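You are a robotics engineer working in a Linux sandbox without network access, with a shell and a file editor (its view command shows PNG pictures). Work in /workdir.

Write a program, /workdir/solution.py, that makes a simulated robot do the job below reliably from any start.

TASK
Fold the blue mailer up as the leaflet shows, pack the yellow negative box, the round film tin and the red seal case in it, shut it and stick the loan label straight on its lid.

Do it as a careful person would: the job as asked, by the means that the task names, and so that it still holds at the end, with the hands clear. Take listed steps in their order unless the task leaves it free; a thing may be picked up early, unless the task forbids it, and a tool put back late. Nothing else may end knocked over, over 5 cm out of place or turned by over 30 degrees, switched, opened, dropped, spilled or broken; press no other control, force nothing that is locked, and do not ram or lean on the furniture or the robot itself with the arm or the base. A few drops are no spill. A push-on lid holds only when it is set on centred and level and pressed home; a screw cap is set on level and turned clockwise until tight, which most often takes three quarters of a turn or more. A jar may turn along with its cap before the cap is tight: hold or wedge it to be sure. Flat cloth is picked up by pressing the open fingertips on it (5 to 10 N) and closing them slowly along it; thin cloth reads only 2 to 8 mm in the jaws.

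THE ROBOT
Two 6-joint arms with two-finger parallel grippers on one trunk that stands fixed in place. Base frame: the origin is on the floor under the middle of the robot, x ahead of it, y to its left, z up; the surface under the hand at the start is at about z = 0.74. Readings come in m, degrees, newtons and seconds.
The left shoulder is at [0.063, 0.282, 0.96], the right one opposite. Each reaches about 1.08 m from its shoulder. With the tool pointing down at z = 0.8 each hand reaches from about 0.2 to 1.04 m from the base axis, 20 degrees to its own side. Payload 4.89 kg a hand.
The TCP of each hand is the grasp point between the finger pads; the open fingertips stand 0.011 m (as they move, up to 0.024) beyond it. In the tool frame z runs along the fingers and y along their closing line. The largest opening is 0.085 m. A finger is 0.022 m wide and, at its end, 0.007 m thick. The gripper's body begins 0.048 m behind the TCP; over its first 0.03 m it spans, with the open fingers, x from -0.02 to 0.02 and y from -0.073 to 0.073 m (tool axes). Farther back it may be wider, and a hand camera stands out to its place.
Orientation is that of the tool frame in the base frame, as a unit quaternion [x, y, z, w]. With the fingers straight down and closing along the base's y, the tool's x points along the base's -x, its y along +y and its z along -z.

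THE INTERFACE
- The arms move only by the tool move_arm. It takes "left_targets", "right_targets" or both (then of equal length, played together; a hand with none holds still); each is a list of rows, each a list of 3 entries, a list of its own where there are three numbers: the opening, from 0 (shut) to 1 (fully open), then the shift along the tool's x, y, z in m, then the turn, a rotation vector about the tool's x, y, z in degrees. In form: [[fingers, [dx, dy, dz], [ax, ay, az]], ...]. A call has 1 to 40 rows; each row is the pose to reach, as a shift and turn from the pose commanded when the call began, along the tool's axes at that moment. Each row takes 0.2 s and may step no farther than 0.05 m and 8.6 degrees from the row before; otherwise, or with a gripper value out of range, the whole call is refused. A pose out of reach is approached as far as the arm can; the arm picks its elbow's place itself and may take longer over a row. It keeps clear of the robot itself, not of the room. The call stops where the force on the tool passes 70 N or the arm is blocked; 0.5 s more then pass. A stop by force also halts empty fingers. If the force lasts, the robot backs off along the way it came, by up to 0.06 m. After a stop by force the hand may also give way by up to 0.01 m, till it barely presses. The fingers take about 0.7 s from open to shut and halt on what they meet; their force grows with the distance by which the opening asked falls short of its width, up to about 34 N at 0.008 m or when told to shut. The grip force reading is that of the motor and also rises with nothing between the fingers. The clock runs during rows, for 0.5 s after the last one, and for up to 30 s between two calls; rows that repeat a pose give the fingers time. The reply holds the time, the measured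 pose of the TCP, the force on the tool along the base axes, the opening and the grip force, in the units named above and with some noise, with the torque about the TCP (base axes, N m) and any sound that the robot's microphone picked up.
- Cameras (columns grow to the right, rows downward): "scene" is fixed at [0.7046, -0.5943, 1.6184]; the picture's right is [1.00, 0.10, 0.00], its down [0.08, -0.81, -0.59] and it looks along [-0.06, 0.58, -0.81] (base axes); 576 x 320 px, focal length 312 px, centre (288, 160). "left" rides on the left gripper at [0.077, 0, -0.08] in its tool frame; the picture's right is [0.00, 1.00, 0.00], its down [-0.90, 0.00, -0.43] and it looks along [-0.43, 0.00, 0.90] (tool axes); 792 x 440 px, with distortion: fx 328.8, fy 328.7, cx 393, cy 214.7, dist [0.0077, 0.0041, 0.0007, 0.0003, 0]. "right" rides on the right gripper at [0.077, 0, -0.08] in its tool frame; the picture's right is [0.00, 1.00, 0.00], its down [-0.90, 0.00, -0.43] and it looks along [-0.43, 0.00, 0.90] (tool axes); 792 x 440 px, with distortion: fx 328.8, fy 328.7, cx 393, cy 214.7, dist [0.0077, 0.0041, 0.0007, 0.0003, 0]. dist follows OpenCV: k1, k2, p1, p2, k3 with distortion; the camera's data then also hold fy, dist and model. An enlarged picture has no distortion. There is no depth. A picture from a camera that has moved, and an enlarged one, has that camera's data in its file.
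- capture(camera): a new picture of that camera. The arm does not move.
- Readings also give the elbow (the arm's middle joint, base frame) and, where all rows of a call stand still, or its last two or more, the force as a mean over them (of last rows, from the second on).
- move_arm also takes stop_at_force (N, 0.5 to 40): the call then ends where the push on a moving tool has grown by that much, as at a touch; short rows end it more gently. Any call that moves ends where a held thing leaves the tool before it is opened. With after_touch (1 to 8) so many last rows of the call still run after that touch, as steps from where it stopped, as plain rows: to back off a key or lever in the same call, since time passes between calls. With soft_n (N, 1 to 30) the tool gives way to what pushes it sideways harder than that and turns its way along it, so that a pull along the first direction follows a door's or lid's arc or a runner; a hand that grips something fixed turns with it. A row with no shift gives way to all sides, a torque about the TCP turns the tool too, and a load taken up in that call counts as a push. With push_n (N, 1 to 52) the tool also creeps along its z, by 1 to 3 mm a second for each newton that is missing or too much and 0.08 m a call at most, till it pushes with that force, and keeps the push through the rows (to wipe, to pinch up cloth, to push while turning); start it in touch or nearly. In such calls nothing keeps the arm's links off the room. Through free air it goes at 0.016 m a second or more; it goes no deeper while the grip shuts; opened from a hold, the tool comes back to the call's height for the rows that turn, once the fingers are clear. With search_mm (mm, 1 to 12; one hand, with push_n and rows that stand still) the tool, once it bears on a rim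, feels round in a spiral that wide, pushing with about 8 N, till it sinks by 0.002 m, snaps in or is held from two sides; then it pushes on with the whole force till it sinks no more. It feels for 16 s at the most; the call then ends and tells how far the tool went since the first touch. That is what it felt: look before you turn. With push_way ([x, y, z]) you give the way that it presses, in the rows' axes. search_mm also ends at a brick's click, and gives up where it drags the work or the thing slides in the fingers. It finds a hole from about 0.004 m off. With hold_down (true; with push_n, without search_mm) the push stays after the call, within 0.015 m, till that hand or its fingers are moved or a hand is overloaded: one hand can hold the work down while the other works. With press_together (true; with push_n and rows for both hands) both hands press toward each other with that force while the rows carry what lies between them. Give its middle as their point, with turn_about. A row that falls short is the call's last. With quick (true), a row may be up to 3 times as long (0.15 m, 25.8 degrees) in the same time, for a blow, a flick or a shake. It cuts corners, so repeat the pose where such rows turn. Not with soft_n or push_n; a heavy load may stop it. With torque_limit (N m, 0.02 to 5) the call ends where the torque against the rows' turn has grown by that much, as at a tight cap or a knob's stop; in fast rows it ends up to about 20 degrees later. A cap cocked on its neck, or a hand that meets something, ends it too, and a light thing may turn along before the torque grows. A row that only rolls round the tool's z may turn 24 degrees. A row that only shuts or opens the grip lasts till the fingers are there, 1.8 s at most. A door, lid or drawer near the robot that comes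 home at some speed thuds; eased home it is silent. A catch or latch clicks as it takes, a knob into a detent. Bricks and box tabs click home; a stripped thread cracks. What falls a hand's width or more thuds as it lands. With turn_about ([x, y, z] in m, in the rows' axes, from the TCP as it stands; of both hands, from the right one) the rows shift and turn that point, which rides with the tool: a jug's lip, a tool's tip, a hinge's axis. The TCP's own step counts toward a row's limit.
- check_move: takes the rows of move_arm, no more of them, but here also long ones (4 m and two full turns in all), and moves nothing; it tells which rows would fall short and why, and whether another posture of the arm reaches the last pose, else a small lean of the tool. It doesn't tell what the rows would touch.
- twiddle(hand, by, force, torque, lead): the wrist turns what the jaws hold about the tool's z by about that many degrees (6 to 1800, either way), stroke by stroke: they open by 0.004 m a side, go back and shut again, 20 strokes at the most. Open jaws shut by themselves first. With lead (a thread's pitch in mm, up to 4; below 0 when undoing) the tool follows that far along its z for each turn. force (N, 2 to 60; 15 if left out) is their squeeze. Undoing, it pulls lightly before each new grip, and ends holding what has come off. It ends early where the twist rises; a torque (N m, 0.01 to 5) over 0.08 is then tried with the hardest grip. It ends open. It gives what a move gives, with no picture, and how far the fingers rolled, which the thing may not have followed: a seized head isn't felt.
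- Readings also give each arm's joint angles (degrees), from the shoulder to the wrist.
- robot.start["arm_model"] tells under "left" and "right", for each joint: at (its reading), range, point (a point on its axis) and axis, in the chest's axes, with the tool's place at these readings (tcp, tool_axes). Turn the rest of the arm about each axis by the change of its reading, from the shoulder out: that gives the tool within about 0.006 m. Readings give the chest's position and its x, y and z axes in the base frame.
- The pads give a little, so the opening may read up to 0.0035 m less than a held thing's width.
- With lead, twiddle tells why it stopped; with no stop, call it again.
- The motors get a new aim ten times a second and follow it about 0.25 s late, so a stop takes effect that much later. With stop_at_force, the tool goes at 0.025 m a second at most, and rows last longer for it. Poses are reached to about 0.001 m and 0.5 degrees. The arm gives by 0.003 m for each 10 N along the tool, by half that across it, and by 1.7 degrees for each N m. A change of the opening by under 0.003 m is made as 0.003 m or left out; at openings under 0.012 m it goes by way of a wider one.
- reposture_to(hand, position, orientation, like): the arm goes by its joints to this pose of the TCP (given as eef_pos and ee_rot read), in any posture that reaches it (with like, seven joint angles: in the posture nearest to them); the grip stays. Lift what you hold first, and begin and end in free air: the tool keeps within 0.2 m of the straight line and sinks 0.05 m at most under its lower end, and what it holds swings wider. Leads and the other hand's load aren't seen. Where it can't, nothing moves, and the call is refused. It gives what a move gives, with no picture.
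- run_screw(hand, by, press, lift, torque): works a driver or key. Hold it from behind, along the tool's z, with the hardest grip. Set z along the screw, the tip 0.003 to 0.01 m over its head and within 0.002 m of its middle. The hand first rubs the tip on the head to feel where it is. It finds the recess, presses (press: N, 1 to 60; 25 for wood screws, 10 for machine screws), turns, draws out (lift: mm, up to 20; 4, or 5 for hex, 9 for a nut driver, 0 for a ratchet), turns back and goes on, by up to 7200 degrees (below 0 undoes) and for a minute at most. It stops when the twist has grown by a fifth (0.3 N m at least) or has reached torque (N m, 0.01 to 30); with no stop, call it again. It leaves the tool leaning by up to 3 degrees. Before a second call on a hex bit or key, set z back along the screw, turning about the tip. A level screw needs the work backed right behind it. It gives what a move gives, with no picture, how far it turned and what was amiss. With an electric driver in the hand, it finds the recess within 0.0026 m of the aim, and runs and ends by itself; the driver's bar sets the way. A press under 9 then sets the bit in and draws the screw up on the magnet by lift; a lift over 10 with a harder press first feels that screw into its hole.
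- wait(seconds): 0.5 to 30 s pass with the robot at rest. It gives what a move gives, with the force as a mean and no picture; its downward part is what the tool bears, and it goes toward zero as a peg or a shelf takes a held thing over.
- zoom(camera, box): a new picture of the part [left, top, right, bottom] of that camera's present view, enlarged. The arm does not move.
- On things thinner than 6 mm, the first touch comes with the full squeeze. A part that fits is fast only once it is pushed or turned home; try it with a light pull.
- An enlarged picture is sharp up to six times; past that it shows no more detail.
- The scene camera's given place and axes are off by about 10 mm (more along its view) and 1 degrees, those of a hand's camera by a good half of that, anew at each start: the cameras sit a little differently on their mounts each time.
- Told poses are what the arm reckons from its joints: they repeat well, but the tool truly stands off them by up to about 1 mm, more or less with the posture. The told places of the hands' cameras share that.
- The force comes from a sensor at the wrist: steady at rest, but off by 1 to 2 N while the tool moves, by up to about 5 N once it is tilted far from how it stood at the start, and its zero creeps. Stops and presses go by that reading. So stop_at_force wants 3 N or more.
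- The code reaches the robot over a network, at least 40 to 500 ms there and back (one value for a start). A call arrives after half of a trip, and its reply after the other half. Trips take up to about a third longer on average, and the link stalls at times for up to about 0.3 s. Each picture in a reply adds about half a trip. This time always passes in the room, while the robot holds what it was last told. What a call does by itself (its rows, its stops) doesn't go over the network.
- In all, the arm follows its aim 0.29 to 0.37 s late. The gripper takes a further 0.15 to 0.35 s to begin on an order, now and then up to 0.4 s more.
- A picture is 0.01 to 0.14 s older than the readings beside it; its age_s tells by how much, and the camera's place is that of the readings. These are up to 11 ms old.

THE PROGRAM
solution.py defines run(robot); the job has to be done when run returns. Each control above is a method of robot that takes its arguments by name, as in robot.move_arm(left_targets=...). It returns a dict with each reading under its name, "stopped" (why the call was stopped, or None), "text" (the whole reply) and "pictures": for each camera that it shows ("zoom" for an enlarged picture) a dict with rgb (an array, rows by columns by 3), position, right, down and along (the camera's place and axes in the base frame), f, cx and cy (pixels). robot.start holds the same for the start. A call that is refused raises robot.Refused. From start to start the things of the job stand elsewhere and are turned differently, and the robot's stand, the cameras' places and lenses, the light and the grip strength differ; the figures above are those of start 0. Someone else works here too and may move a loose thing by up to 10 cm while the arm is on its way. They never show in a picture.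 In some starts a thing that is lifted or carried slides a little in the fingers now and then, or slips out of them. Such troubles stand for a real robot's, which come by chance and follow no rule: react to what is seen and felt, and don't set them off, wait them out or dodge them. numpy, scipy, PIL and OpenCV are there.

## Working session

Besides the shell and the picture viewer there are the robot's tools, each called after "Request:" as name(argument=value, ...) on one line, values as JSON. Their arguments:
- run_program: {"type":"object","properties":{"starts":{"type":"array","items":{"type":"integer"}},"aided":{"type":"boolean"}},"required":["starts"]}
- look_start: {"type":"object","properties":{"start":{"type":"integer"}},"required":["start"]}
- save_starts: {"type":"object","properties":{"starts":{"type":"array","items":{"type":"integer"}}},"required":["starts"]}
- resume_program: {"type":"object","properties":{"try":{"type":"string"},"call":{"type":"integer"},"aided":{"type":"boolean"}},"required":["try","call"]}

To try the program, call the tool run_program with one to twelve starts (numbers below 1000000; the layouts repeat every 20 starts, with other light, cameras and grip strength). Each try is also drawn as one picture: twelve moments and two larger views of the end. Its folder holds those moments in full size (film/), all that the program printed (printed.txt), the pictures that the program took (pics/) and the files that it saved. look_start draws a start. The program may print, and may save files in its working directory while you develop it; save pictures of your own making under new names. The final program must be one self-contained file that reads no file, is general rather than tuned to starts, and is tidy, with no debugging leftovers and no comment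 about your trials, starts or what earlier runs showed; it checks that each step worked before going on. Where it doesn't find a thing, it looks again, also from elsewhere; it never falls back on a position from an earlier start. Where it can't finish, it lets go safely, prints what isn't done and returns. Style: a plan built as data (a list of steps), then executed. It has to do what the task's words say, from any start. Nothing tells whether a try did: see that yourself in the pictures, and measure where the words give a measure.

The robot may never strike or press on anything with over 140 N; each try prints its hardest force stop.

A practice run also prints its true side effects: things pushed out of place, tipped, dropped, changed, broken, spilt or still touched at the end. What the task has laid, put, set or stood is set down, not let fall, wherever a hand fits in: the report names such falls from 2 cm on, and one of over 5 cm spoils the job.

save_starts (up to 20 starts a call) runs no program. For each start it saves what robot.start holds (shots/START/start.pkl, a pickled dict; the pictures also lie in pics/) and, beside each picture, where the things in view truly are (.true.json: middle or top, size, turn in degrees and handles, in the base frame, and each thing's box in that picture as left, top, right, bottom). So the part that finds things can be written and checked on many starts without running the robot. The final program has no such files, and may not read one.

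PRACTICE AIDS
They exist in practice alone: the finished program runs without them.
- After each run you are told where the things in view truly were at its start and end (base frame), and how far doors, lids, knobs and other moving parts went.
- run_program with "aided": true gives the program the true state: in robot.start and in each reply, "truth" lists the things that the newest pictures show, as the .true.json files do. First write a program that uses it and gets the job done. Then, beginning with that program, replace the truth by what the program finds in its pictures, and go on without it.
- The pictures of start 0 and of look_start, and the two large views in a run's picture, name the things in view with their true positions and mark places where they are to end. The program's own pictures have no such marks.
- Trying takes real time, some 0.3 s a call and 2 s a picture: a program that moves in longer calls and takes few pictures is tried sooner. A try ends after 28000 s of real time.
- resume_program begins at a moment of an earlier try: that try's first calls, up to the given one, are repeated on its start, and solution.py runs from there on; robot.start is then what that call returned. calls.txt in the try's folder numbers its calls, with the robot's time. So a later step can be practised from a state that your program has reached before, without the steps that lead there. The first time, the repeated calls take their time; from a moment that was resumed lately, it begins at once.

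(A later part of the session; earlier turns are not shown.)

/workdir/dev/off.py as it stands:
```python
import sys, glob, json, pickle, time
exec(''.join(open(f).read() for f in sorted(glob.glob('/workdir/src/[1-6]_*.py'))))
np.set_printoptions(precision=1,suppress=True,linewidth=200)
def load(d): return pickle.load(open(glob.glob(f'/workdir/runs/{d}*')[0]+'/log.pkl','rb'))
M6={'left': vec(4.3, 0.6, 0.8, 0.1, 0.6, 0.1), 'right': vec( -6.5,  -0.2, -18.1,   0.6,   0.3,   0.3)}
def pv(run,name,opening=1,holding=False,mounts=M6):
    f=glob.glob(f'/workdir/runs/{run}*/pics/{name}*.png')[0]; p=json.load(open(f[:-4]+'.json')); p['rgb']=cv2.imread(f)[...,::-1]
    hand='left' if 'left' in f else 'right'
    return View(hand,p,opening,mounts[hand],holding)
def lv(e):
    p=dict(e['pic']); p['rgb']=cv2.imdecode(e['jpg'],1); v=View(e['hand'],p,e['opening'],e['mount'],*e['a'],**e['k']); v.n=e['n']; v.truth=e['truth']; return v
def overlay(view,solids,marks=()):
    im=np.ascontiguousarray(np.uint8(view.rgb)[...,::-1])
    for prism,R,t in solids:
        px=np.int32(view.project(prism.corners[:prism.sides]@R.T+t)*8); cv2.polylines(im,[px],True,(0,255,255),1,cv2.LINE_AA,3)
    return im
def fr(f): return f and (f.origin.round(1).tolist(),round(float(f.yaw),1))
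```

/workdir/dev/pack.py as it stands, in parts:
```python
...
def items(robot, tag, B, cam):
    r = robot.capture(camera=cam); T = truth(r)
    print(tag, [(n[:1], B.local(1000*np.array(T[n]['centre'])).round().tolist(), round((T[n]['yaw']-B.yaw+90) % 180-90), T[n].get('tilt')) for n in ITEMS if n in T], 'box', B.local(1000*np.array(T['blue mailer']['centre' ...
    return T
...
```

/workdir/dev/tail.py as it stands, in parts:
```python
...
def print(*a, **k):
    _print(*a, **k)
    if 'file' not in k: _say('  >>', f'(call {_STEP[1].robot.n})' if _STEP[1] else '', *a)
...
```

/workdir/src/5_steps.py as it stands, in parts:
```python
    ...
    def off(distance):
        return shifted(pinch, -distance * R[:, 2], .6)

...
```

```bash
cd /workdir; cat > /tmp/v.py <<'EOF'
exec(open('/workdir/dev/off.py').read())
for r in ('100','109','103','114'):
    L=load('048_start'+r); print(r)
    for e in L:
        if e['kind']=='track' and e['true'].get('Lback ear',90)>60 and e['true'].get('Lfront ear',90)>60 and e['before'][1]['Rback ear']>50:
            print('  ',e['ns'],{k:round(v,1) for k,v in sorted(e['true'].items()) if k not in('x','y','yaw','flap','Lwing','Rwing')})
EOF
python3 /tmp/v.py; cat runs/02[1-5]*/printed.txt | cut -c1-170 | grep -v "^ *\[" | tail -90
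```

```text
100
   [157, 158] {'Lback ear': 86.3, 'Lfront ear': 90.6, 'Ltop': -0.0, 'Rback ear': 91.6, 'Rfront ear': 90.4, 'Rtop': 0.0, 'lid': -20.3}
   [172, 173] {'Lback ear': 86.3, 'Lfront ear': 90.6, 'Ltop': -0.0, 'Rback ear': 91.6, 'Rfront ear': 90.4, 'Rtop': 0.0, 'lid': -0.0}
   [183, 184] {'Lback ear': 86.3, 'Lfront ear': 90.5, 'Linner': -0.0, 'Ltop': -0.0, 'Rback ear': 91.5, 'Rfront ear': 90.3, 'lid': -0.5}
   [218, 219] {'Lfront ear': 89.6, 'Linner': 87.0, 'Louter': 89.6, 'Ltop': 92.4, 'Rback ear': 91.4, 'Rfront ear': 90.2, 'lid': -1.0}
   [253, 254] {'Louter': 89.6, 'Ltop': 92.3, 'Rfront ear': 89.6, 'Rinner': 108.2, 'Router': 89.8, 'Rtop': 69.7, 'lid': -1.4}
   [275, 276] {'Linner': 87.0, 'Louter': 89.6, 'Ltop': 92.3, 'Rinner': 98.8, 'Router': 89.6, 'Rtop': 80.5, 'lid': -1.5}
   [304, 305] {'Linner': 87.1, 'Louter': 89.6, 'Ltop': 92.3, 'Rinner': 85.7, 'Router': 89.6, 'Rtop': 93.7, 'lid': -1.6}
   [333, 334] {'Linner': 87.1, 'Louter': 89.6, 'Ltop': 92.3, 'Rinner': 85.7, 'Router': 89.6, 'Rtop': 93.7, 'lid': -1.6}
109
   [301, 302] {'Lback ear': 88.2, 'Lfront ear': 90.1, 'Ltop': -0.0, 'Rback ear': 86.3, 'Rfront ear': 91.2, 'Rtop': 0.0, 'lid': -20.9}
   [316, 317] {'Lback ear': 88.1, 'Lfront ear': 90.1, 'Ltop': -0.0, 'Rback ear': 86.3, 'Rfront ear': 91.2, 'Rtop': 0.0, 'lid': 2.5}
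   [353, 354] {'Lfront ear': 89.6, 'Linner': 86.5, 'Louter': 89.6, 'Ltop': 92.8, 'Rback ear': 86.1, 'Rfront ear': 91.0, 'lid': -0.4}
   [382, 383] {'Lfront ear': 89.6, 'Linner': 86.3, 'Louter': 89.6, 'Ltop': 93.0, 'Rback ear': 86.1, 'Rfront ear': 91.0, 'lid': -0.4}
   [411, 412] {'Lfront ear': 89.6, 'Linner': 85.7, 'Louter': 89.6, 'Ltop': 93.6, 'Rback ear': 86.0, 'Rfront ear': 90.9, 'lid': -0.4}
   [440, 441] {'Lfront ear': 89.6, 'Linner': 85.7, 'Louter': 89.6, 'Ltop': 93.7, 'Rback ear': 86.0, 'Rfront ear': 90.9, 'lid': -0.4}
103
   [124, 125] {'Lback ear': 87.7, 'Lfront ear': 92.9, 'Linner': -0.0, 'Ltop': -0.0, 'Rback ear': 87.3, 'Rfront ear': 90.1, 'lid': -19.2}
   [139, 140] {'Lback ear': 87.7, 'Lfront ear': 92.9, 'Ltop': -0.0, 'Rback ear': 87.2, 'Rfront ear': 90.1, 'Rtop': 0.0, 'lid': 2.4}
   [150, 151] {'Lback ear': 87.6, 'Lfront ear': 92.8, 'Linner': -0.0, 'Ltop': -0.0, 'Rback ear': 87.1, 'Rfront ear': 90.0, 'lid': 1.3}
   [185, 186] {'Lback ear': 87.7, 'Lfront ear': 88.3, 'Linner': 76.7, 'Louter': 52.4, 'Ltop': 37.6, 'Rfront ear': 71.1, 'Rinner': 1.1, 'Router': 0.3, 'Rtop': 1.0, 'front': 87.1}
114
   [203, 204] {'Lback ear': 89.0, 'Lfront ear': 91.9, 'Ltop': -0.0, 'Rback ear': 88.3, 'Rfront ear': 92.6, 'Rtop': 0.0, 'lid': -21.3}
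   [218, 219] {'Lback ear': 89.0, 'Lfront ear': 91.9, 'Ltop': -0.0, 'Rback ear': 88.3, 'Rfront ear': 92.6, 'Rtop': 0.0, 'lid': 0.5}
   [253, 254] {'Lback ear': 86.2, 'Lfront ear': 89.4, 'Linner': 77.8, 'Louter': 52.6, 'Ltop': 36.2, 'Rfront ear': 60.0, 'Rinner': 1.3, 'back': 84.9, 'front': 91.7}
   [256, 257] {'Lfront ear': 89.4, 'Linner': 77.8, 'Louter': 52.6, 'Ltop': 36.2, 'Rback ear': 87.7, 'Rfront ear': 60.0, 'Rinner': 1.3, 'Router': -1.0, 'Rtop': 1.2, 'front': 91.7}
roll [604. -53. 741.] -3.0 0 back 84 front 86 Lbear 90 Lfear 90 Linner 105 Louter 90 Ltop 13 lid 2 Rbear 87 Rfear 88
   sync right [-1.2  1.1  0.4]
0.55 47.6 0.9 [ 0.1  0.  -1. ] tip [15.  87.7 43.2] [] [609. -53. 741.] -3.0 0 Linner 120 Louter 88 Ltop 8
0.45 37.6 0.2 [ 0.7 -1.1 -0.4] tip [30.7 92.2 35. ] [] [618. -53. 741.] -5.0 0 Linner 133 Louter 90
0.35 30.4 3.2 [ 0.4 -0.2 -1.7] tip [38.4 96.6 28.4] [] [626. -52. 741.] -4.0 0 Ltop 19
0.25 21.6 2.9 [-1.3 -1.5  1.3] tip [ 39.7 100.4  26.2] [] [628. -53. 741.] -4.0 0 Linner 128 Ltop 35
0.16 14.8 3.5 [ 0.3 -0.4 -0.3] tip [ 40.4 104.8  23.8] [] [628. -52. 741.] -4.0 0 Linner 124 Ltop 48
0.115 10.4 6.1 [0.2 0.8 1. ] tip [ 40.3 105.5  22.1] [] [629. -53. 741.] -3.0 0 Linner 121 Ltop 57
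18 9.2 3.9 [0.3 0.8 3.5] tip [ 40.5 105.9  19.4] []  Linner 120 Ltop 60
15 9.2 4.1 [ 0.  -0.2  3.4] tip [ 40.3 105.7  16.2] [] [629. -54. 741.] -3.0 0 
12 9.2 4.5 [-0.3  0.5  8.4] tip [ 40.3 105.5  15.4] []  Linner 119 Ltop 61
9 9.2 4.8 [-0.7  1.2 13.1] tip [ 40.2 105.7  14.8] []  Linner 116 Ltop 64
6 9.2 4.8 [-0.4  0.6 18.4] tip [ 40.1 105.4  13.1] [] [629. -54. 742.] -3.0 0 Linner 106 Ltop 75
3 9.6 5.0 [-0.2  1.1 21.8] tip [ 39.9 105.7  12.5] ['heard: click, click']  front 87 Linner 100 Ltop 80
0 9.6 5.3 [-3.2  2.6 28.6] tip [ 39.9 105.5  11.6] []  back 88 Linner 94 Ltop 86
-3 9.6 4.4 [-3.6  3.2 33.5] tip [ 39.9 105.4  11.1] []  Linner 92 Ltop 89
-6 9.6 5.1 [-3.9  3.9 40.1] tip [ 39.7 105.4  10.7] []  Linner 88 Ltop 92
up 9.6 4.5 [ 0.5 -0.6 -2.6] tip [ 39.7 105.5  20.9] [] [629. -54. 751.] -3.0 1 
open 21.2 0.1 [ 0.6 -0.5 -2.4] tip [ 39.9 105.4  20.7] [] [629. -54. 741.] -3.0 0 Ltop 91
left done [629. -54. 741.] -3.0 0 back 88 front 88 Lbear 90 Lfear 90 Linner 88 Louter 90 Ltop 91 Rbear 87 Rfear 88
pry True True z 0.6 edge err [0.6 2.4 0.1] F [ 2.  -1.   0.5]
pried [633. -52. 741.] -5.0 0 Rinner 53 Rtop 13
rest  Rinner 23 Rtop 0
((0, 22), (0, 30), (2, 42)) [-0.1 -1.3  0.2]  Rinner 37 Router 1 Rtop 6
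((6, 52), (12, 55)) [ 0.6 -2.   0.6]  Rinner 48 Router 10 Rtop 10
((20, 55), (30, 55)) [-0.3 -1.8  0.5]  Rinner 52 Router 25 Rtop 12
0.55 47.2 0.6 [4.3 0.1 1.7]
0.45 37.2 0.9 [3.1 0.7 1.7]
0.35 30.0 1.8 [2.9 2.4 3.4]
0.25 22.0 3.1 [3.  5.8 4.2]
0.16 14.8 6.0 [3.8 7.7 0.9]
0.115 10.8 3.6 [1.  3.4 5.4]
!! stopped in row 4 (right hand): the held thing left the tool; the commanded pose is now the measured one []
press [  40.3 -104.    18.6] [2.  2.  2.4] []
done [633. -53. 741.] -5.0 0 Rbear 87 Rinner 77 Rtop 30
end  Rfear 88 Router 52
pinch [633. -53. 741.] -5.0 0 back 88 front 88 Lfear 90 Linner 88 Louter 90 Ltop 91 Rfear 90 Rinner 122 Router 90 Rtop 57
press [  40.3 -103.7   17. ] [1.8 2.4 3.2] []
   sync right [ 1.9 -0.6  0.1]
done  Lbear 90 Rinner 77 Router 52 Rtop 32
end  Rfear 88
pinch [633. -53. 741.] -5.0 0 back 88 front 88 Louter 90 Ltop 91 Rfear 90 Rinner 122 Router 90 Rtop 57 flap 26
press [  40.1 -103.6   19.1] [1.7 3.2 2. ] 9.6 stopped in row 9 (right hand): the force on the tool changed by as much as was asked; the commanded pose now lies on the ro
press [  40.2 -103.7   18.8] [5.  1.3 1.5] 9.6 stopped in row 8 (right hand): the force on the tool changed by as much as was asked; the commanded pose now lies on the ro
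press [  40.3 -103.8   17.3] [ 5.3 -1.8 -0.4] 9.6 stopped in row 9 (right hand): the force on the tool changed by as much as was asked; the commanded pose now lies on the
press [  40.3 -103.8   16.9] [ 3.8 -3.2  2.3] 9.6 stopped in row 10 (right hand): the force on the tool changed by as much as was asked; the commanded pose now lies on th
press [  40.3 -103.8   16.9] [6.2 0.1 0.9] 9.6 stopped in row 9 (right hand): the force on the tool changed by as much as was asked; the commanded pose now lies on the ro
press [  40.3 -103.8   16.8] [ 4.6 -0.1  3. ] 9.6 stopped in row 9 (right hand): the force on the tool changed by as much as was asked; the commanded pose now lies on the
clock: 437.4
left_eef_pos: [0.6255, 0.0103, 0.7674]
left_ee_rot: [0.715, 0.677, -0.126, 0.121]
left_wrist_force: [-4.1, 2.5, 29.3]
left_still pressing with: 30
left_moment: [0.11, 0.11, 0.0]
left_width: 0.0
left_grasp_force: 12.7
left_joint angles: [18.1, 41.7, 0.0, 96.6, 143.9, 70.7, -74.1]
left_el
done  Lbear 90 Linner 88 Rinner 77 Router 52 Rtop 33
   sync left [-0.9 -1.3 -0.7]
end  Rfear 88
pinch [633. -53. 741.] -5.0 0 back 88 front 88 Louter 90 Ltop 91 Rfear 90 Rinner 122 Router 90 Rtop 57 flap 26
press [  21.3 -108.1   17.3] [3.1 1.3 1.3] 10.0 stopped in row 12 (r []
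done [627. -54. 741.] -9.0 0 Lbear 90 Linner 88 Rinner 77 Router 52 Rtop 34
end  Rfear 88
```

```bash
cd /workdir; ls; wc -l src/*
```

```text
dev
pics
runs
shots
solution.py
src
start0
view
  219 src/1_geometry.py
  141 src/2_rig.py
  345 src/3_sight.py
  195 src/4_job.py
  475 src/5_steps.py
   97 src/6_plan.py
 1472 total
```

```bash
cd /workdir; cat src/1_geometry.py src/2_rig.py
```

```text
"""Folds the blue mailer, packs three things in it, shuts it and sticks the loan label on its lid.

Lengths are in mm, angles in degrees, forces in N. The mailer's frame has its origin on the table under the middle of
its floor, X toward the lid, Y to the left and Z up. A pose is that of a hand's TCP, with the opening of its fingers.
"""
import math
import re
from collections import namedtuple
from functools import partial

import cv2
import numpy as np
from scipy.optimize import least_squares
from scipy.spatial.transform import Rotation

# ---------------------------------------------------------------------------------------------------------- geometry

HANDS = ('left', 'right')
TABLE = 740.
FULL_OPENING = 85.
UP = np.array([0., 0., 1.])
DOWN = np.diag([-1., 1., -1.])

Pose = namedtuple('Pose', 'p R g')


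class Hitch(Exception):
    """Something did not go as planned; the step may be tried again after a new look."""


def vec(*parts):
    return np.array(parts, float)


def cos(angle):
    return math.cos(math.radians(angle))


def sin(angle):
    return math.sin(math.radians(angle))


def wrap(angle, period=360):
    return (angle + period / 2) % period - period / 2


def turn_y(angle):
    return np.array([[cos(angle), 0, sin(angle)], [0, 1, 0], [-sin(angle), 0, cos(angle)]])


def turn_z(angle):
    return np.array([[cos(angle), -sin(angle), 0], [sin(angle), cos(angle), 0], [0, 0, 1]])


def lean(toward, by, camera=180):
    """The tool pointing down with its camera on the bearing `camera`, then tipped `by` to the bearing `toward`."""
    return turn_z(toward) @ turn_y(by) @ turn_z(camera - 180 - toward) @ DOWN


def tip_length(g):
    return float(np.interp(g, [0, .25, .5, .75, 1], [23.6, 23.6, 22, 17.6, 10.6]))


def tip_corners(g, sides=(-1, 1)):
    """The corners of the fingertips along the tool's axes, from the point midway between the tips."""
    return np.array([(x, side * (FULL_OPENING / 2 * g + y), z)
                     for x in (-11, 11) for side in sides for y, z in ((0, 0), (4.5, 0), (10, -6))])


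def tip_at(point, R, g=0., across=0.):
    """The pose that brings the point between the fingertips, or one `across` along the closing line, to `point`."""
    return Pose(vec(*point) - R @ vec(0, across, tip_length(g)), R, g)


def pad_at(point, R, g, way):
    """The pose that brings the tip of the pad that lies toward `way` to `point`."""
    return tip_at(point, R, g, np.sign(R[:, 1] @ way) * FULL_OPENING / 2 * g)


def against(point, R, normal=UP, g=0.):
    """The pose in which the fingertips just touch, at `point`, a surface with that normal."""
    return tip_at(vec(*point) + normal * (tip_corners(g) @ R.T @ -normal).max(), R, g)


def one_against(point, R, normal, g, way):
    """Like `against`, for the one finger that lies toward `way`."""
    side = np.sign(R[:, 1] @ way)
    across = side * (FULL_OPENING / 2 * g + 2.25)
    corners = tip_corners(g, [side]) - vec(0, across, 0)
    return tip_at(point + normal * (corners @ R.T @ -normal).max(), R, g, across)


def shifted(pose, by, g=None):
    return Pose(pose.p + by, pose.R, pose.g if g is None else g)


def looking(point, distance, camera=180, slant=0):
    """The pose in which a hand's camera looks at `point` from the bearing `camera`, `slant` off the vertical."""
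    R = turn_z(camera - 180) @ DOWN @ turn_y(25.5 - slant)
    return Pose(vec(*point) - R @ (distance * vec(-.43, 0, .903) + vec(77, 0, -80)), R, 1.)


class Frame:
    """A level frame in the room. With `mirror` its Y runs to the right, so that poses serve for either side."""

    def __init__(self, x, y, yaw, z=TABLE, mirror=False):
        self.origin, self.yaw, self.mirror = vec(x, y, z), yaw, mirror
        self.flip = np.diag([1., -1. if mirror else 1., 1.])
        self.R = turn_z(yaw) @ self.flip

    def __call__(self, item):
        """A point, points, a pose or a list of poses, from this frame into the robot's."""
        if isinstance(item, Pose):
            return Pose(self(item.p), self.R @ item.R @ self.flip, item.g)
        if isinstance(item, list):
            return [self(part) for part in item]
        return self.origin + np.asarray(item) @ self.R.T

    def local(self, item):
        if isinstance(item, Pose):
            return Pose(self.local(item.p), self.R.T @ item.R @ self.flip, item.g)
        return (np.asarray(item) - self.origin) @ self.R


class Prism:
    """A convex outline drawn out from z = 0 to `height`. `bare(a, b)` tells sides that lack the faces' colour."""

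    def __init__(self, outline, height, bare=lambda a, b: False):
        start = np.array(outline, float)
        if cv2.contourArea(np.float32(start), oriented=True) < 0:
            start = start[::-1]
        end = np.roll(start, -1, 0)
        lengths = np.linalg.norm(end - start, axis=1)
        along = np.c_[(end - start) / lengths[:, None], 0 * lengths]
        self.sides = len(start)
        self.corners = np.array([(*point, z) for z in (0, height) for point in start])
        self.normals = np.vstack([np.cross(along, UP), -UP, UP])
        self.offsets = np.r_[(self.normals[:-2, :2] * start).sum(1), 0, height]
        self.coloured = np.array([not bare(a, b) for a, b in zip(start, end)] + [True, True])
        marks = [((*(a + (b - a) * (k + .5) / count), z), way)
                 for a, b, way, count in zip(start, end, along, np.ceil(lengths / 6).astype(int))
                 for k in range(count) for z in (0, height)]
        self.marks, self.tangents = (np.array(part) for part in zip(*marks))


def rectangle(length, width):
    return [(x * length / 2, y * width / 2) for x, y in ((-1, -1), (1, -1), (1, 1), (-1, 1))]


# -------------------------------------------------------------------------------------------------------- the mailer

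BOARD = 3.
RIM = 66.
Panel = namedtuple('Panel', 'parent hinge outward outline')


def blank():
    """The panels of the flat mailer; each hangs by a crease on its parent. L and R name those of the two sides."""
    def both(half):
        return half + [(x, -y) for x, y in half[::-1]]

    panels = {
        'floor': Panel(None, None, None, both([(-61.5, 108.3), (61.5, 108.3)])),
        'front': Panel('floor', (-61.5, 0), (-1, 0), both([(-124.3, 104.7), (-61.5, 104.7)])),
        'back': Panel('floor', (61.5, 0), (1, 0), both([(61.5, 104.7), (124.5, 104.7)])),
        'lid': Panel('back', (124.5, 0), (1, 0), both([(124.5, 97.3), (244, 97.3)])),
        'flap': Panel('lid', (244, 0), (1, 0), both([(244, 92.5), (282, 92.5), (295, 86), (300, 73)]))}
    ear = [(66, 104.7), (66, 159.5), (69, 162.4), (106.5, 162.4), (119.7, 138), (122.4, 104.7)]
    for side, sign in (('L', 1), ('R', -1)):
        for name, parent, outline in (
                ('front ear', 'front', [(-x, y) for x, y in ear]),
                ('back ear', 'back', ear),
                ('outer', 'floor', [(-62.5, 108.3), (-62.5, 171.4), (62.5, 171.4), (62.5, 108.3)]),
                ('top', side + 'outer', [(-58.7, 171.4), (-58.7, 178), (58.7, 178), (58.7, 171.4)]),
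                ('inner', side + 'top', [(-58.4, 178), (-55.8, 239.8), (55.8, 239.8), (58.4, 178)]),
                ('wing', 'lid', [(127, 97.3), (129, 109), (139, 123.5), (157, 139), (178, 151), (218, 151), (237, 97.3)])):
            panels[side + name] = Panel(parent, (0, sign * outline[0][1]), (0, sign), [(x, sign * y) for x, y in outline])
    return panels


PANELS = blank()


def panel_prism(name):
    creases = [panel for other, panel in PANELS.items() if panel.parent and name in (other, panel.parent)]

    def cut(a, b):
        return not any(max(abs((end - crease.hinge) @ crease.outward) for end in (a, b)) < .1 for crease in creases)
    return Prism(PANELS[name].outline, BOARD, cut)


PRISMS = {name: panel_prism(name) for name in PANELS}


def folded(bends, R=np.eye(3), t=np.zeros(3)):
    """Where each panel lies, as (R, t), when the creases are bent by the given angles and the floor lies at (R, t)."""
    places = {'floor': (R, t)}
    for name, (parent, hinge, outward, _) in PANELS.items():
        if parent:
            base, shift = places[parent]
            angle, out, pivot = bends.get(name, 0), vec(*outward, 0), vec(*hinge, BOARD / 2)
            swing = np.outer(UP, out) - np.outer(out, UP)
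            turn = np.eye(3) + sin(angle) * swing + (1 - cos(angle)) * swing @ swing
            places[name] = base @ turn, base @ (pivot - turn @ pivot) + shift
    return places


def spot(name, point, bends):
    """Where a point of the flat blank is once it is folded, and the normal of that panel's outer face."""
    R, t = folded(bends)[name]
    return R @ vec(*point) + t, -R[:, 2]


def pushing(name, x, y, R, bends):
    """The pose in which the shut fingers touch a panel's outer face."""
    point, normal = spot(name, (x, y, 0), bends)
    return against(point, R, normal)


# -------------------------------------------------------------------------------------------------------------- arms

class Rig:
    """Both arms. It keeps each hand's aim, so that paths can be given as poses in the robot's frame."""

    GIVE = 2.3  # N for each mm that an arm gives

    def __init__(self, robot):
        self.robot, self.reply, self.clicked = robot, robot.start, False
        self.aim = {hand: self.measured(hand, min(1., self.width(hand) / FULL_OPENING)) for hand in HANDS}

    def measured(self, hand, g=None):
        return Pose(1000 * vec(*self.reply[hand + '_eef_pos']), Rotation.from_quat(self.reply[hand + '_ee_rot']).as_matrix(),
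                    self.aim[hand].g if g is None else g)

    def width(self, hand):
        return 1000 * self.reply[hand + '_width']

    def grip(self, hand):
        return self.reply[hand + '_grasp_force']

    def rows(self, paths, step):
        """Cuts paths that are played together into rows no longer than `step`; a shorter path waits at its end."""
        rows = {hand: [self.aim[hand]] for hand in paths}
        for k in range(max(map(len, paths.values()))):
            legs = {hand: (rows[hand][-1], path[min(k, len(path) - 1)]) for hand, path in paths.items()}
            spins = {hand: Rotation.from_matrix(a.R.T @ b.R).as_rotvec() for hand, (a, b) in legs.items()}
            count = max(math.ceil(max(np.linalg.norm(b.p - a.p) / step, np.degrees(np.linalg.norm(spins[hand])) / 7.5, .1)
                                  - 1e-6) for hand, (a, b) in legs.items())
            for hand, (a, b) in legs.items():
                rows[hand] += [Pose(a.p + (b.p - a.p) * t, a.R @ Rotation.from_rotvec(spins[hand] * t).as_matrix(), b.g)
                               for t in np.arange(1, count + 1) / count]
        return {hand: poses[1:] for hand, poses in rows.items()}

    def targets(self, hand, poses):
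        origin, axes, _ = self.aim[hand]
        return [[float(g), (axes.T @ (p - origin) / 1000).tolist(), Rotation.from_matrix(axes.T @ R).as_rotvec(True).tolist()]
                for p, R, g in poses]

    def reaches(self, hand, poses):
        return 'fall short' not in self.robot.check_move(**{hand + '_targets': self.targets(hand, poses)})['text']

    def play(self, paths, step=40, settle=0, carrying=False, **options):
        """Moves along the paths; gives None, or why the move was cut short."""
        rows = self.rows({hand: path if isinstance(path, list) else [path] for hand, path in paths.items()}, step)
        rows = {hand: poses + poses[-1:] * settle for hand, poses in rows.items()}
        while any(rows.values()):
            count = 1
            while count < min(40, *map(len, rows.values())) and all(
                    np.trace(self.aim[hand].R.T @ poses[count].R) > -.85 for hand, poses in rows.items()):
                count += 1
            self.reply = self.robot.move_arm(
                **{hand + '_targets': self.targets(hand, poses[:count]) for hand, poses in rows.items()}, **options)
            text = self.reply['text']
            self.clicked |= 'click' in text
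            why = self.reply['stopped'] or next((line for line in text.splitlines() if 'out of reach' in line), None)
            for hand, poses in rows.items():
                self.aim[hand] = self.measured(hand, poses[count - 1].g) if why or 'push_n' in options else poses[count - 1]
            if why and (carrying or 'left the tool' not in why):
                return why
            if why:
                row = int(re.search(r'row (\d+)', why).group(1))
                rows = self.rows({hand: poses[row - 1:] for hand, poses in rows.items()}, step)
            else:
                rows = {hand: poses[count:] for hand, poses in rows.items()}
        return None

    def go(self, paths, limit=None, **how):
        """Moves along the paths, and never pushes harder than `limit`."""
        why = self.play(paths, **how, **({'stop_at_force': limit} if limit else {}))
        if why:
            raise Hitch(why)

    def glide(self, paths, **how):
        """A move that ends in free air, where the hands stand at their aims."""
        self.go(paths, settle=1, **how)
        for hand in paths:
            self.aim[hand] = self.measured(hand)

    def feel(self, hand, way, step=2, force=4, **how):
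        """Moves by `way` at most, till the hand touches something; gives its pose there."""
        why = self.play({hand: shifted(self.aim[hand], way)}, step, stop_at_force=force, **how)
        if not why or 'as much as was asked' not in why:
            raise Hitch(why or 'felt nothing where something should be')
        return self.aim[hand]

    def bear(self, hand, force):
        """Presses down with that force, and keeps it up until the hand is moved."""
        pose = self.aim[hand]
        self.go({hand: pose}, settle=7, push_n=force, push_way=(pose.R.T @ -UP).tolist(), hold_down=True)
        self.aim[hand] = shifted(self.aim[hand], -UP * force / self.GIVE)

    def rise(self, hand, height, step=12, **how):
        self.glide({hand: shifted(self.aim[hand], height * UP)}, step=step, **how)

    def fingers(self, hand, g, **how):
        self.go({hand: self.aim[hand]._replace(g=g)}, settle=3, **how)


class Work:
    """Work at the mailer. Its poses are written for the right hand, with the left one helping; side 'L' mirrors them."""

    def __init__(self, job, side='R'):
        self.job, self.rig, self.side = job, job.rig, side
        self.hand, self.helper = HANDS if side == 'L' else HANDS[::-1]
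        self.frame, self.way_out = job.mailer.frame(mirror=side == 'L'), None

    def bend(self, name):
        bends = self.job.mailer.bends
        return bends[name] if name in bends else bends[self.side + name]

    def paths(self, path, helper):
        return {hand: self.frame(way) for hand, way in ((self.hand, path), (self.helper, helper)) if way is not None}

    def go(self, path=None, helper=None, **how):
        self.rig.go(self.paths(path, helper), **how)

    def glide(self, path=None, helper=None, **how):
        self.rig.glide(self.paths(path, helper), **how)

    def feel(self, way, **how):
        return self.frame.local(self.rig.feel(self.hand, self.frame.R @ way, **how))

    def hold(self, pose, force=30, approach=(-25, 25, 90)):
        """The helper comes down on the mailer at `pose` and holds it there."""
        self.way_out = [shifted(pose, 12 * UP), shifted(pose, vec(*approach))]
        self.glide(helper=self.way_out[1])
        self.job.confirm(self.helper)
        self.glide(helper=[shifted(pose, vec(*approach) * 20 / approach[2]), shifted(pose, 6 * UP)], step=20)
        self.rig.feel(self.helper, -18 * UP)
        self.rig.bear(self.helper, force)

    def dwell(self, seconds):
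        """A crease that is held bent for a while springs back less."""
        if seconds:
            self.job.robot.wait(seconds=seconds)

    def release(self):
        self.glide(helper=self.way_out, step=15)
```

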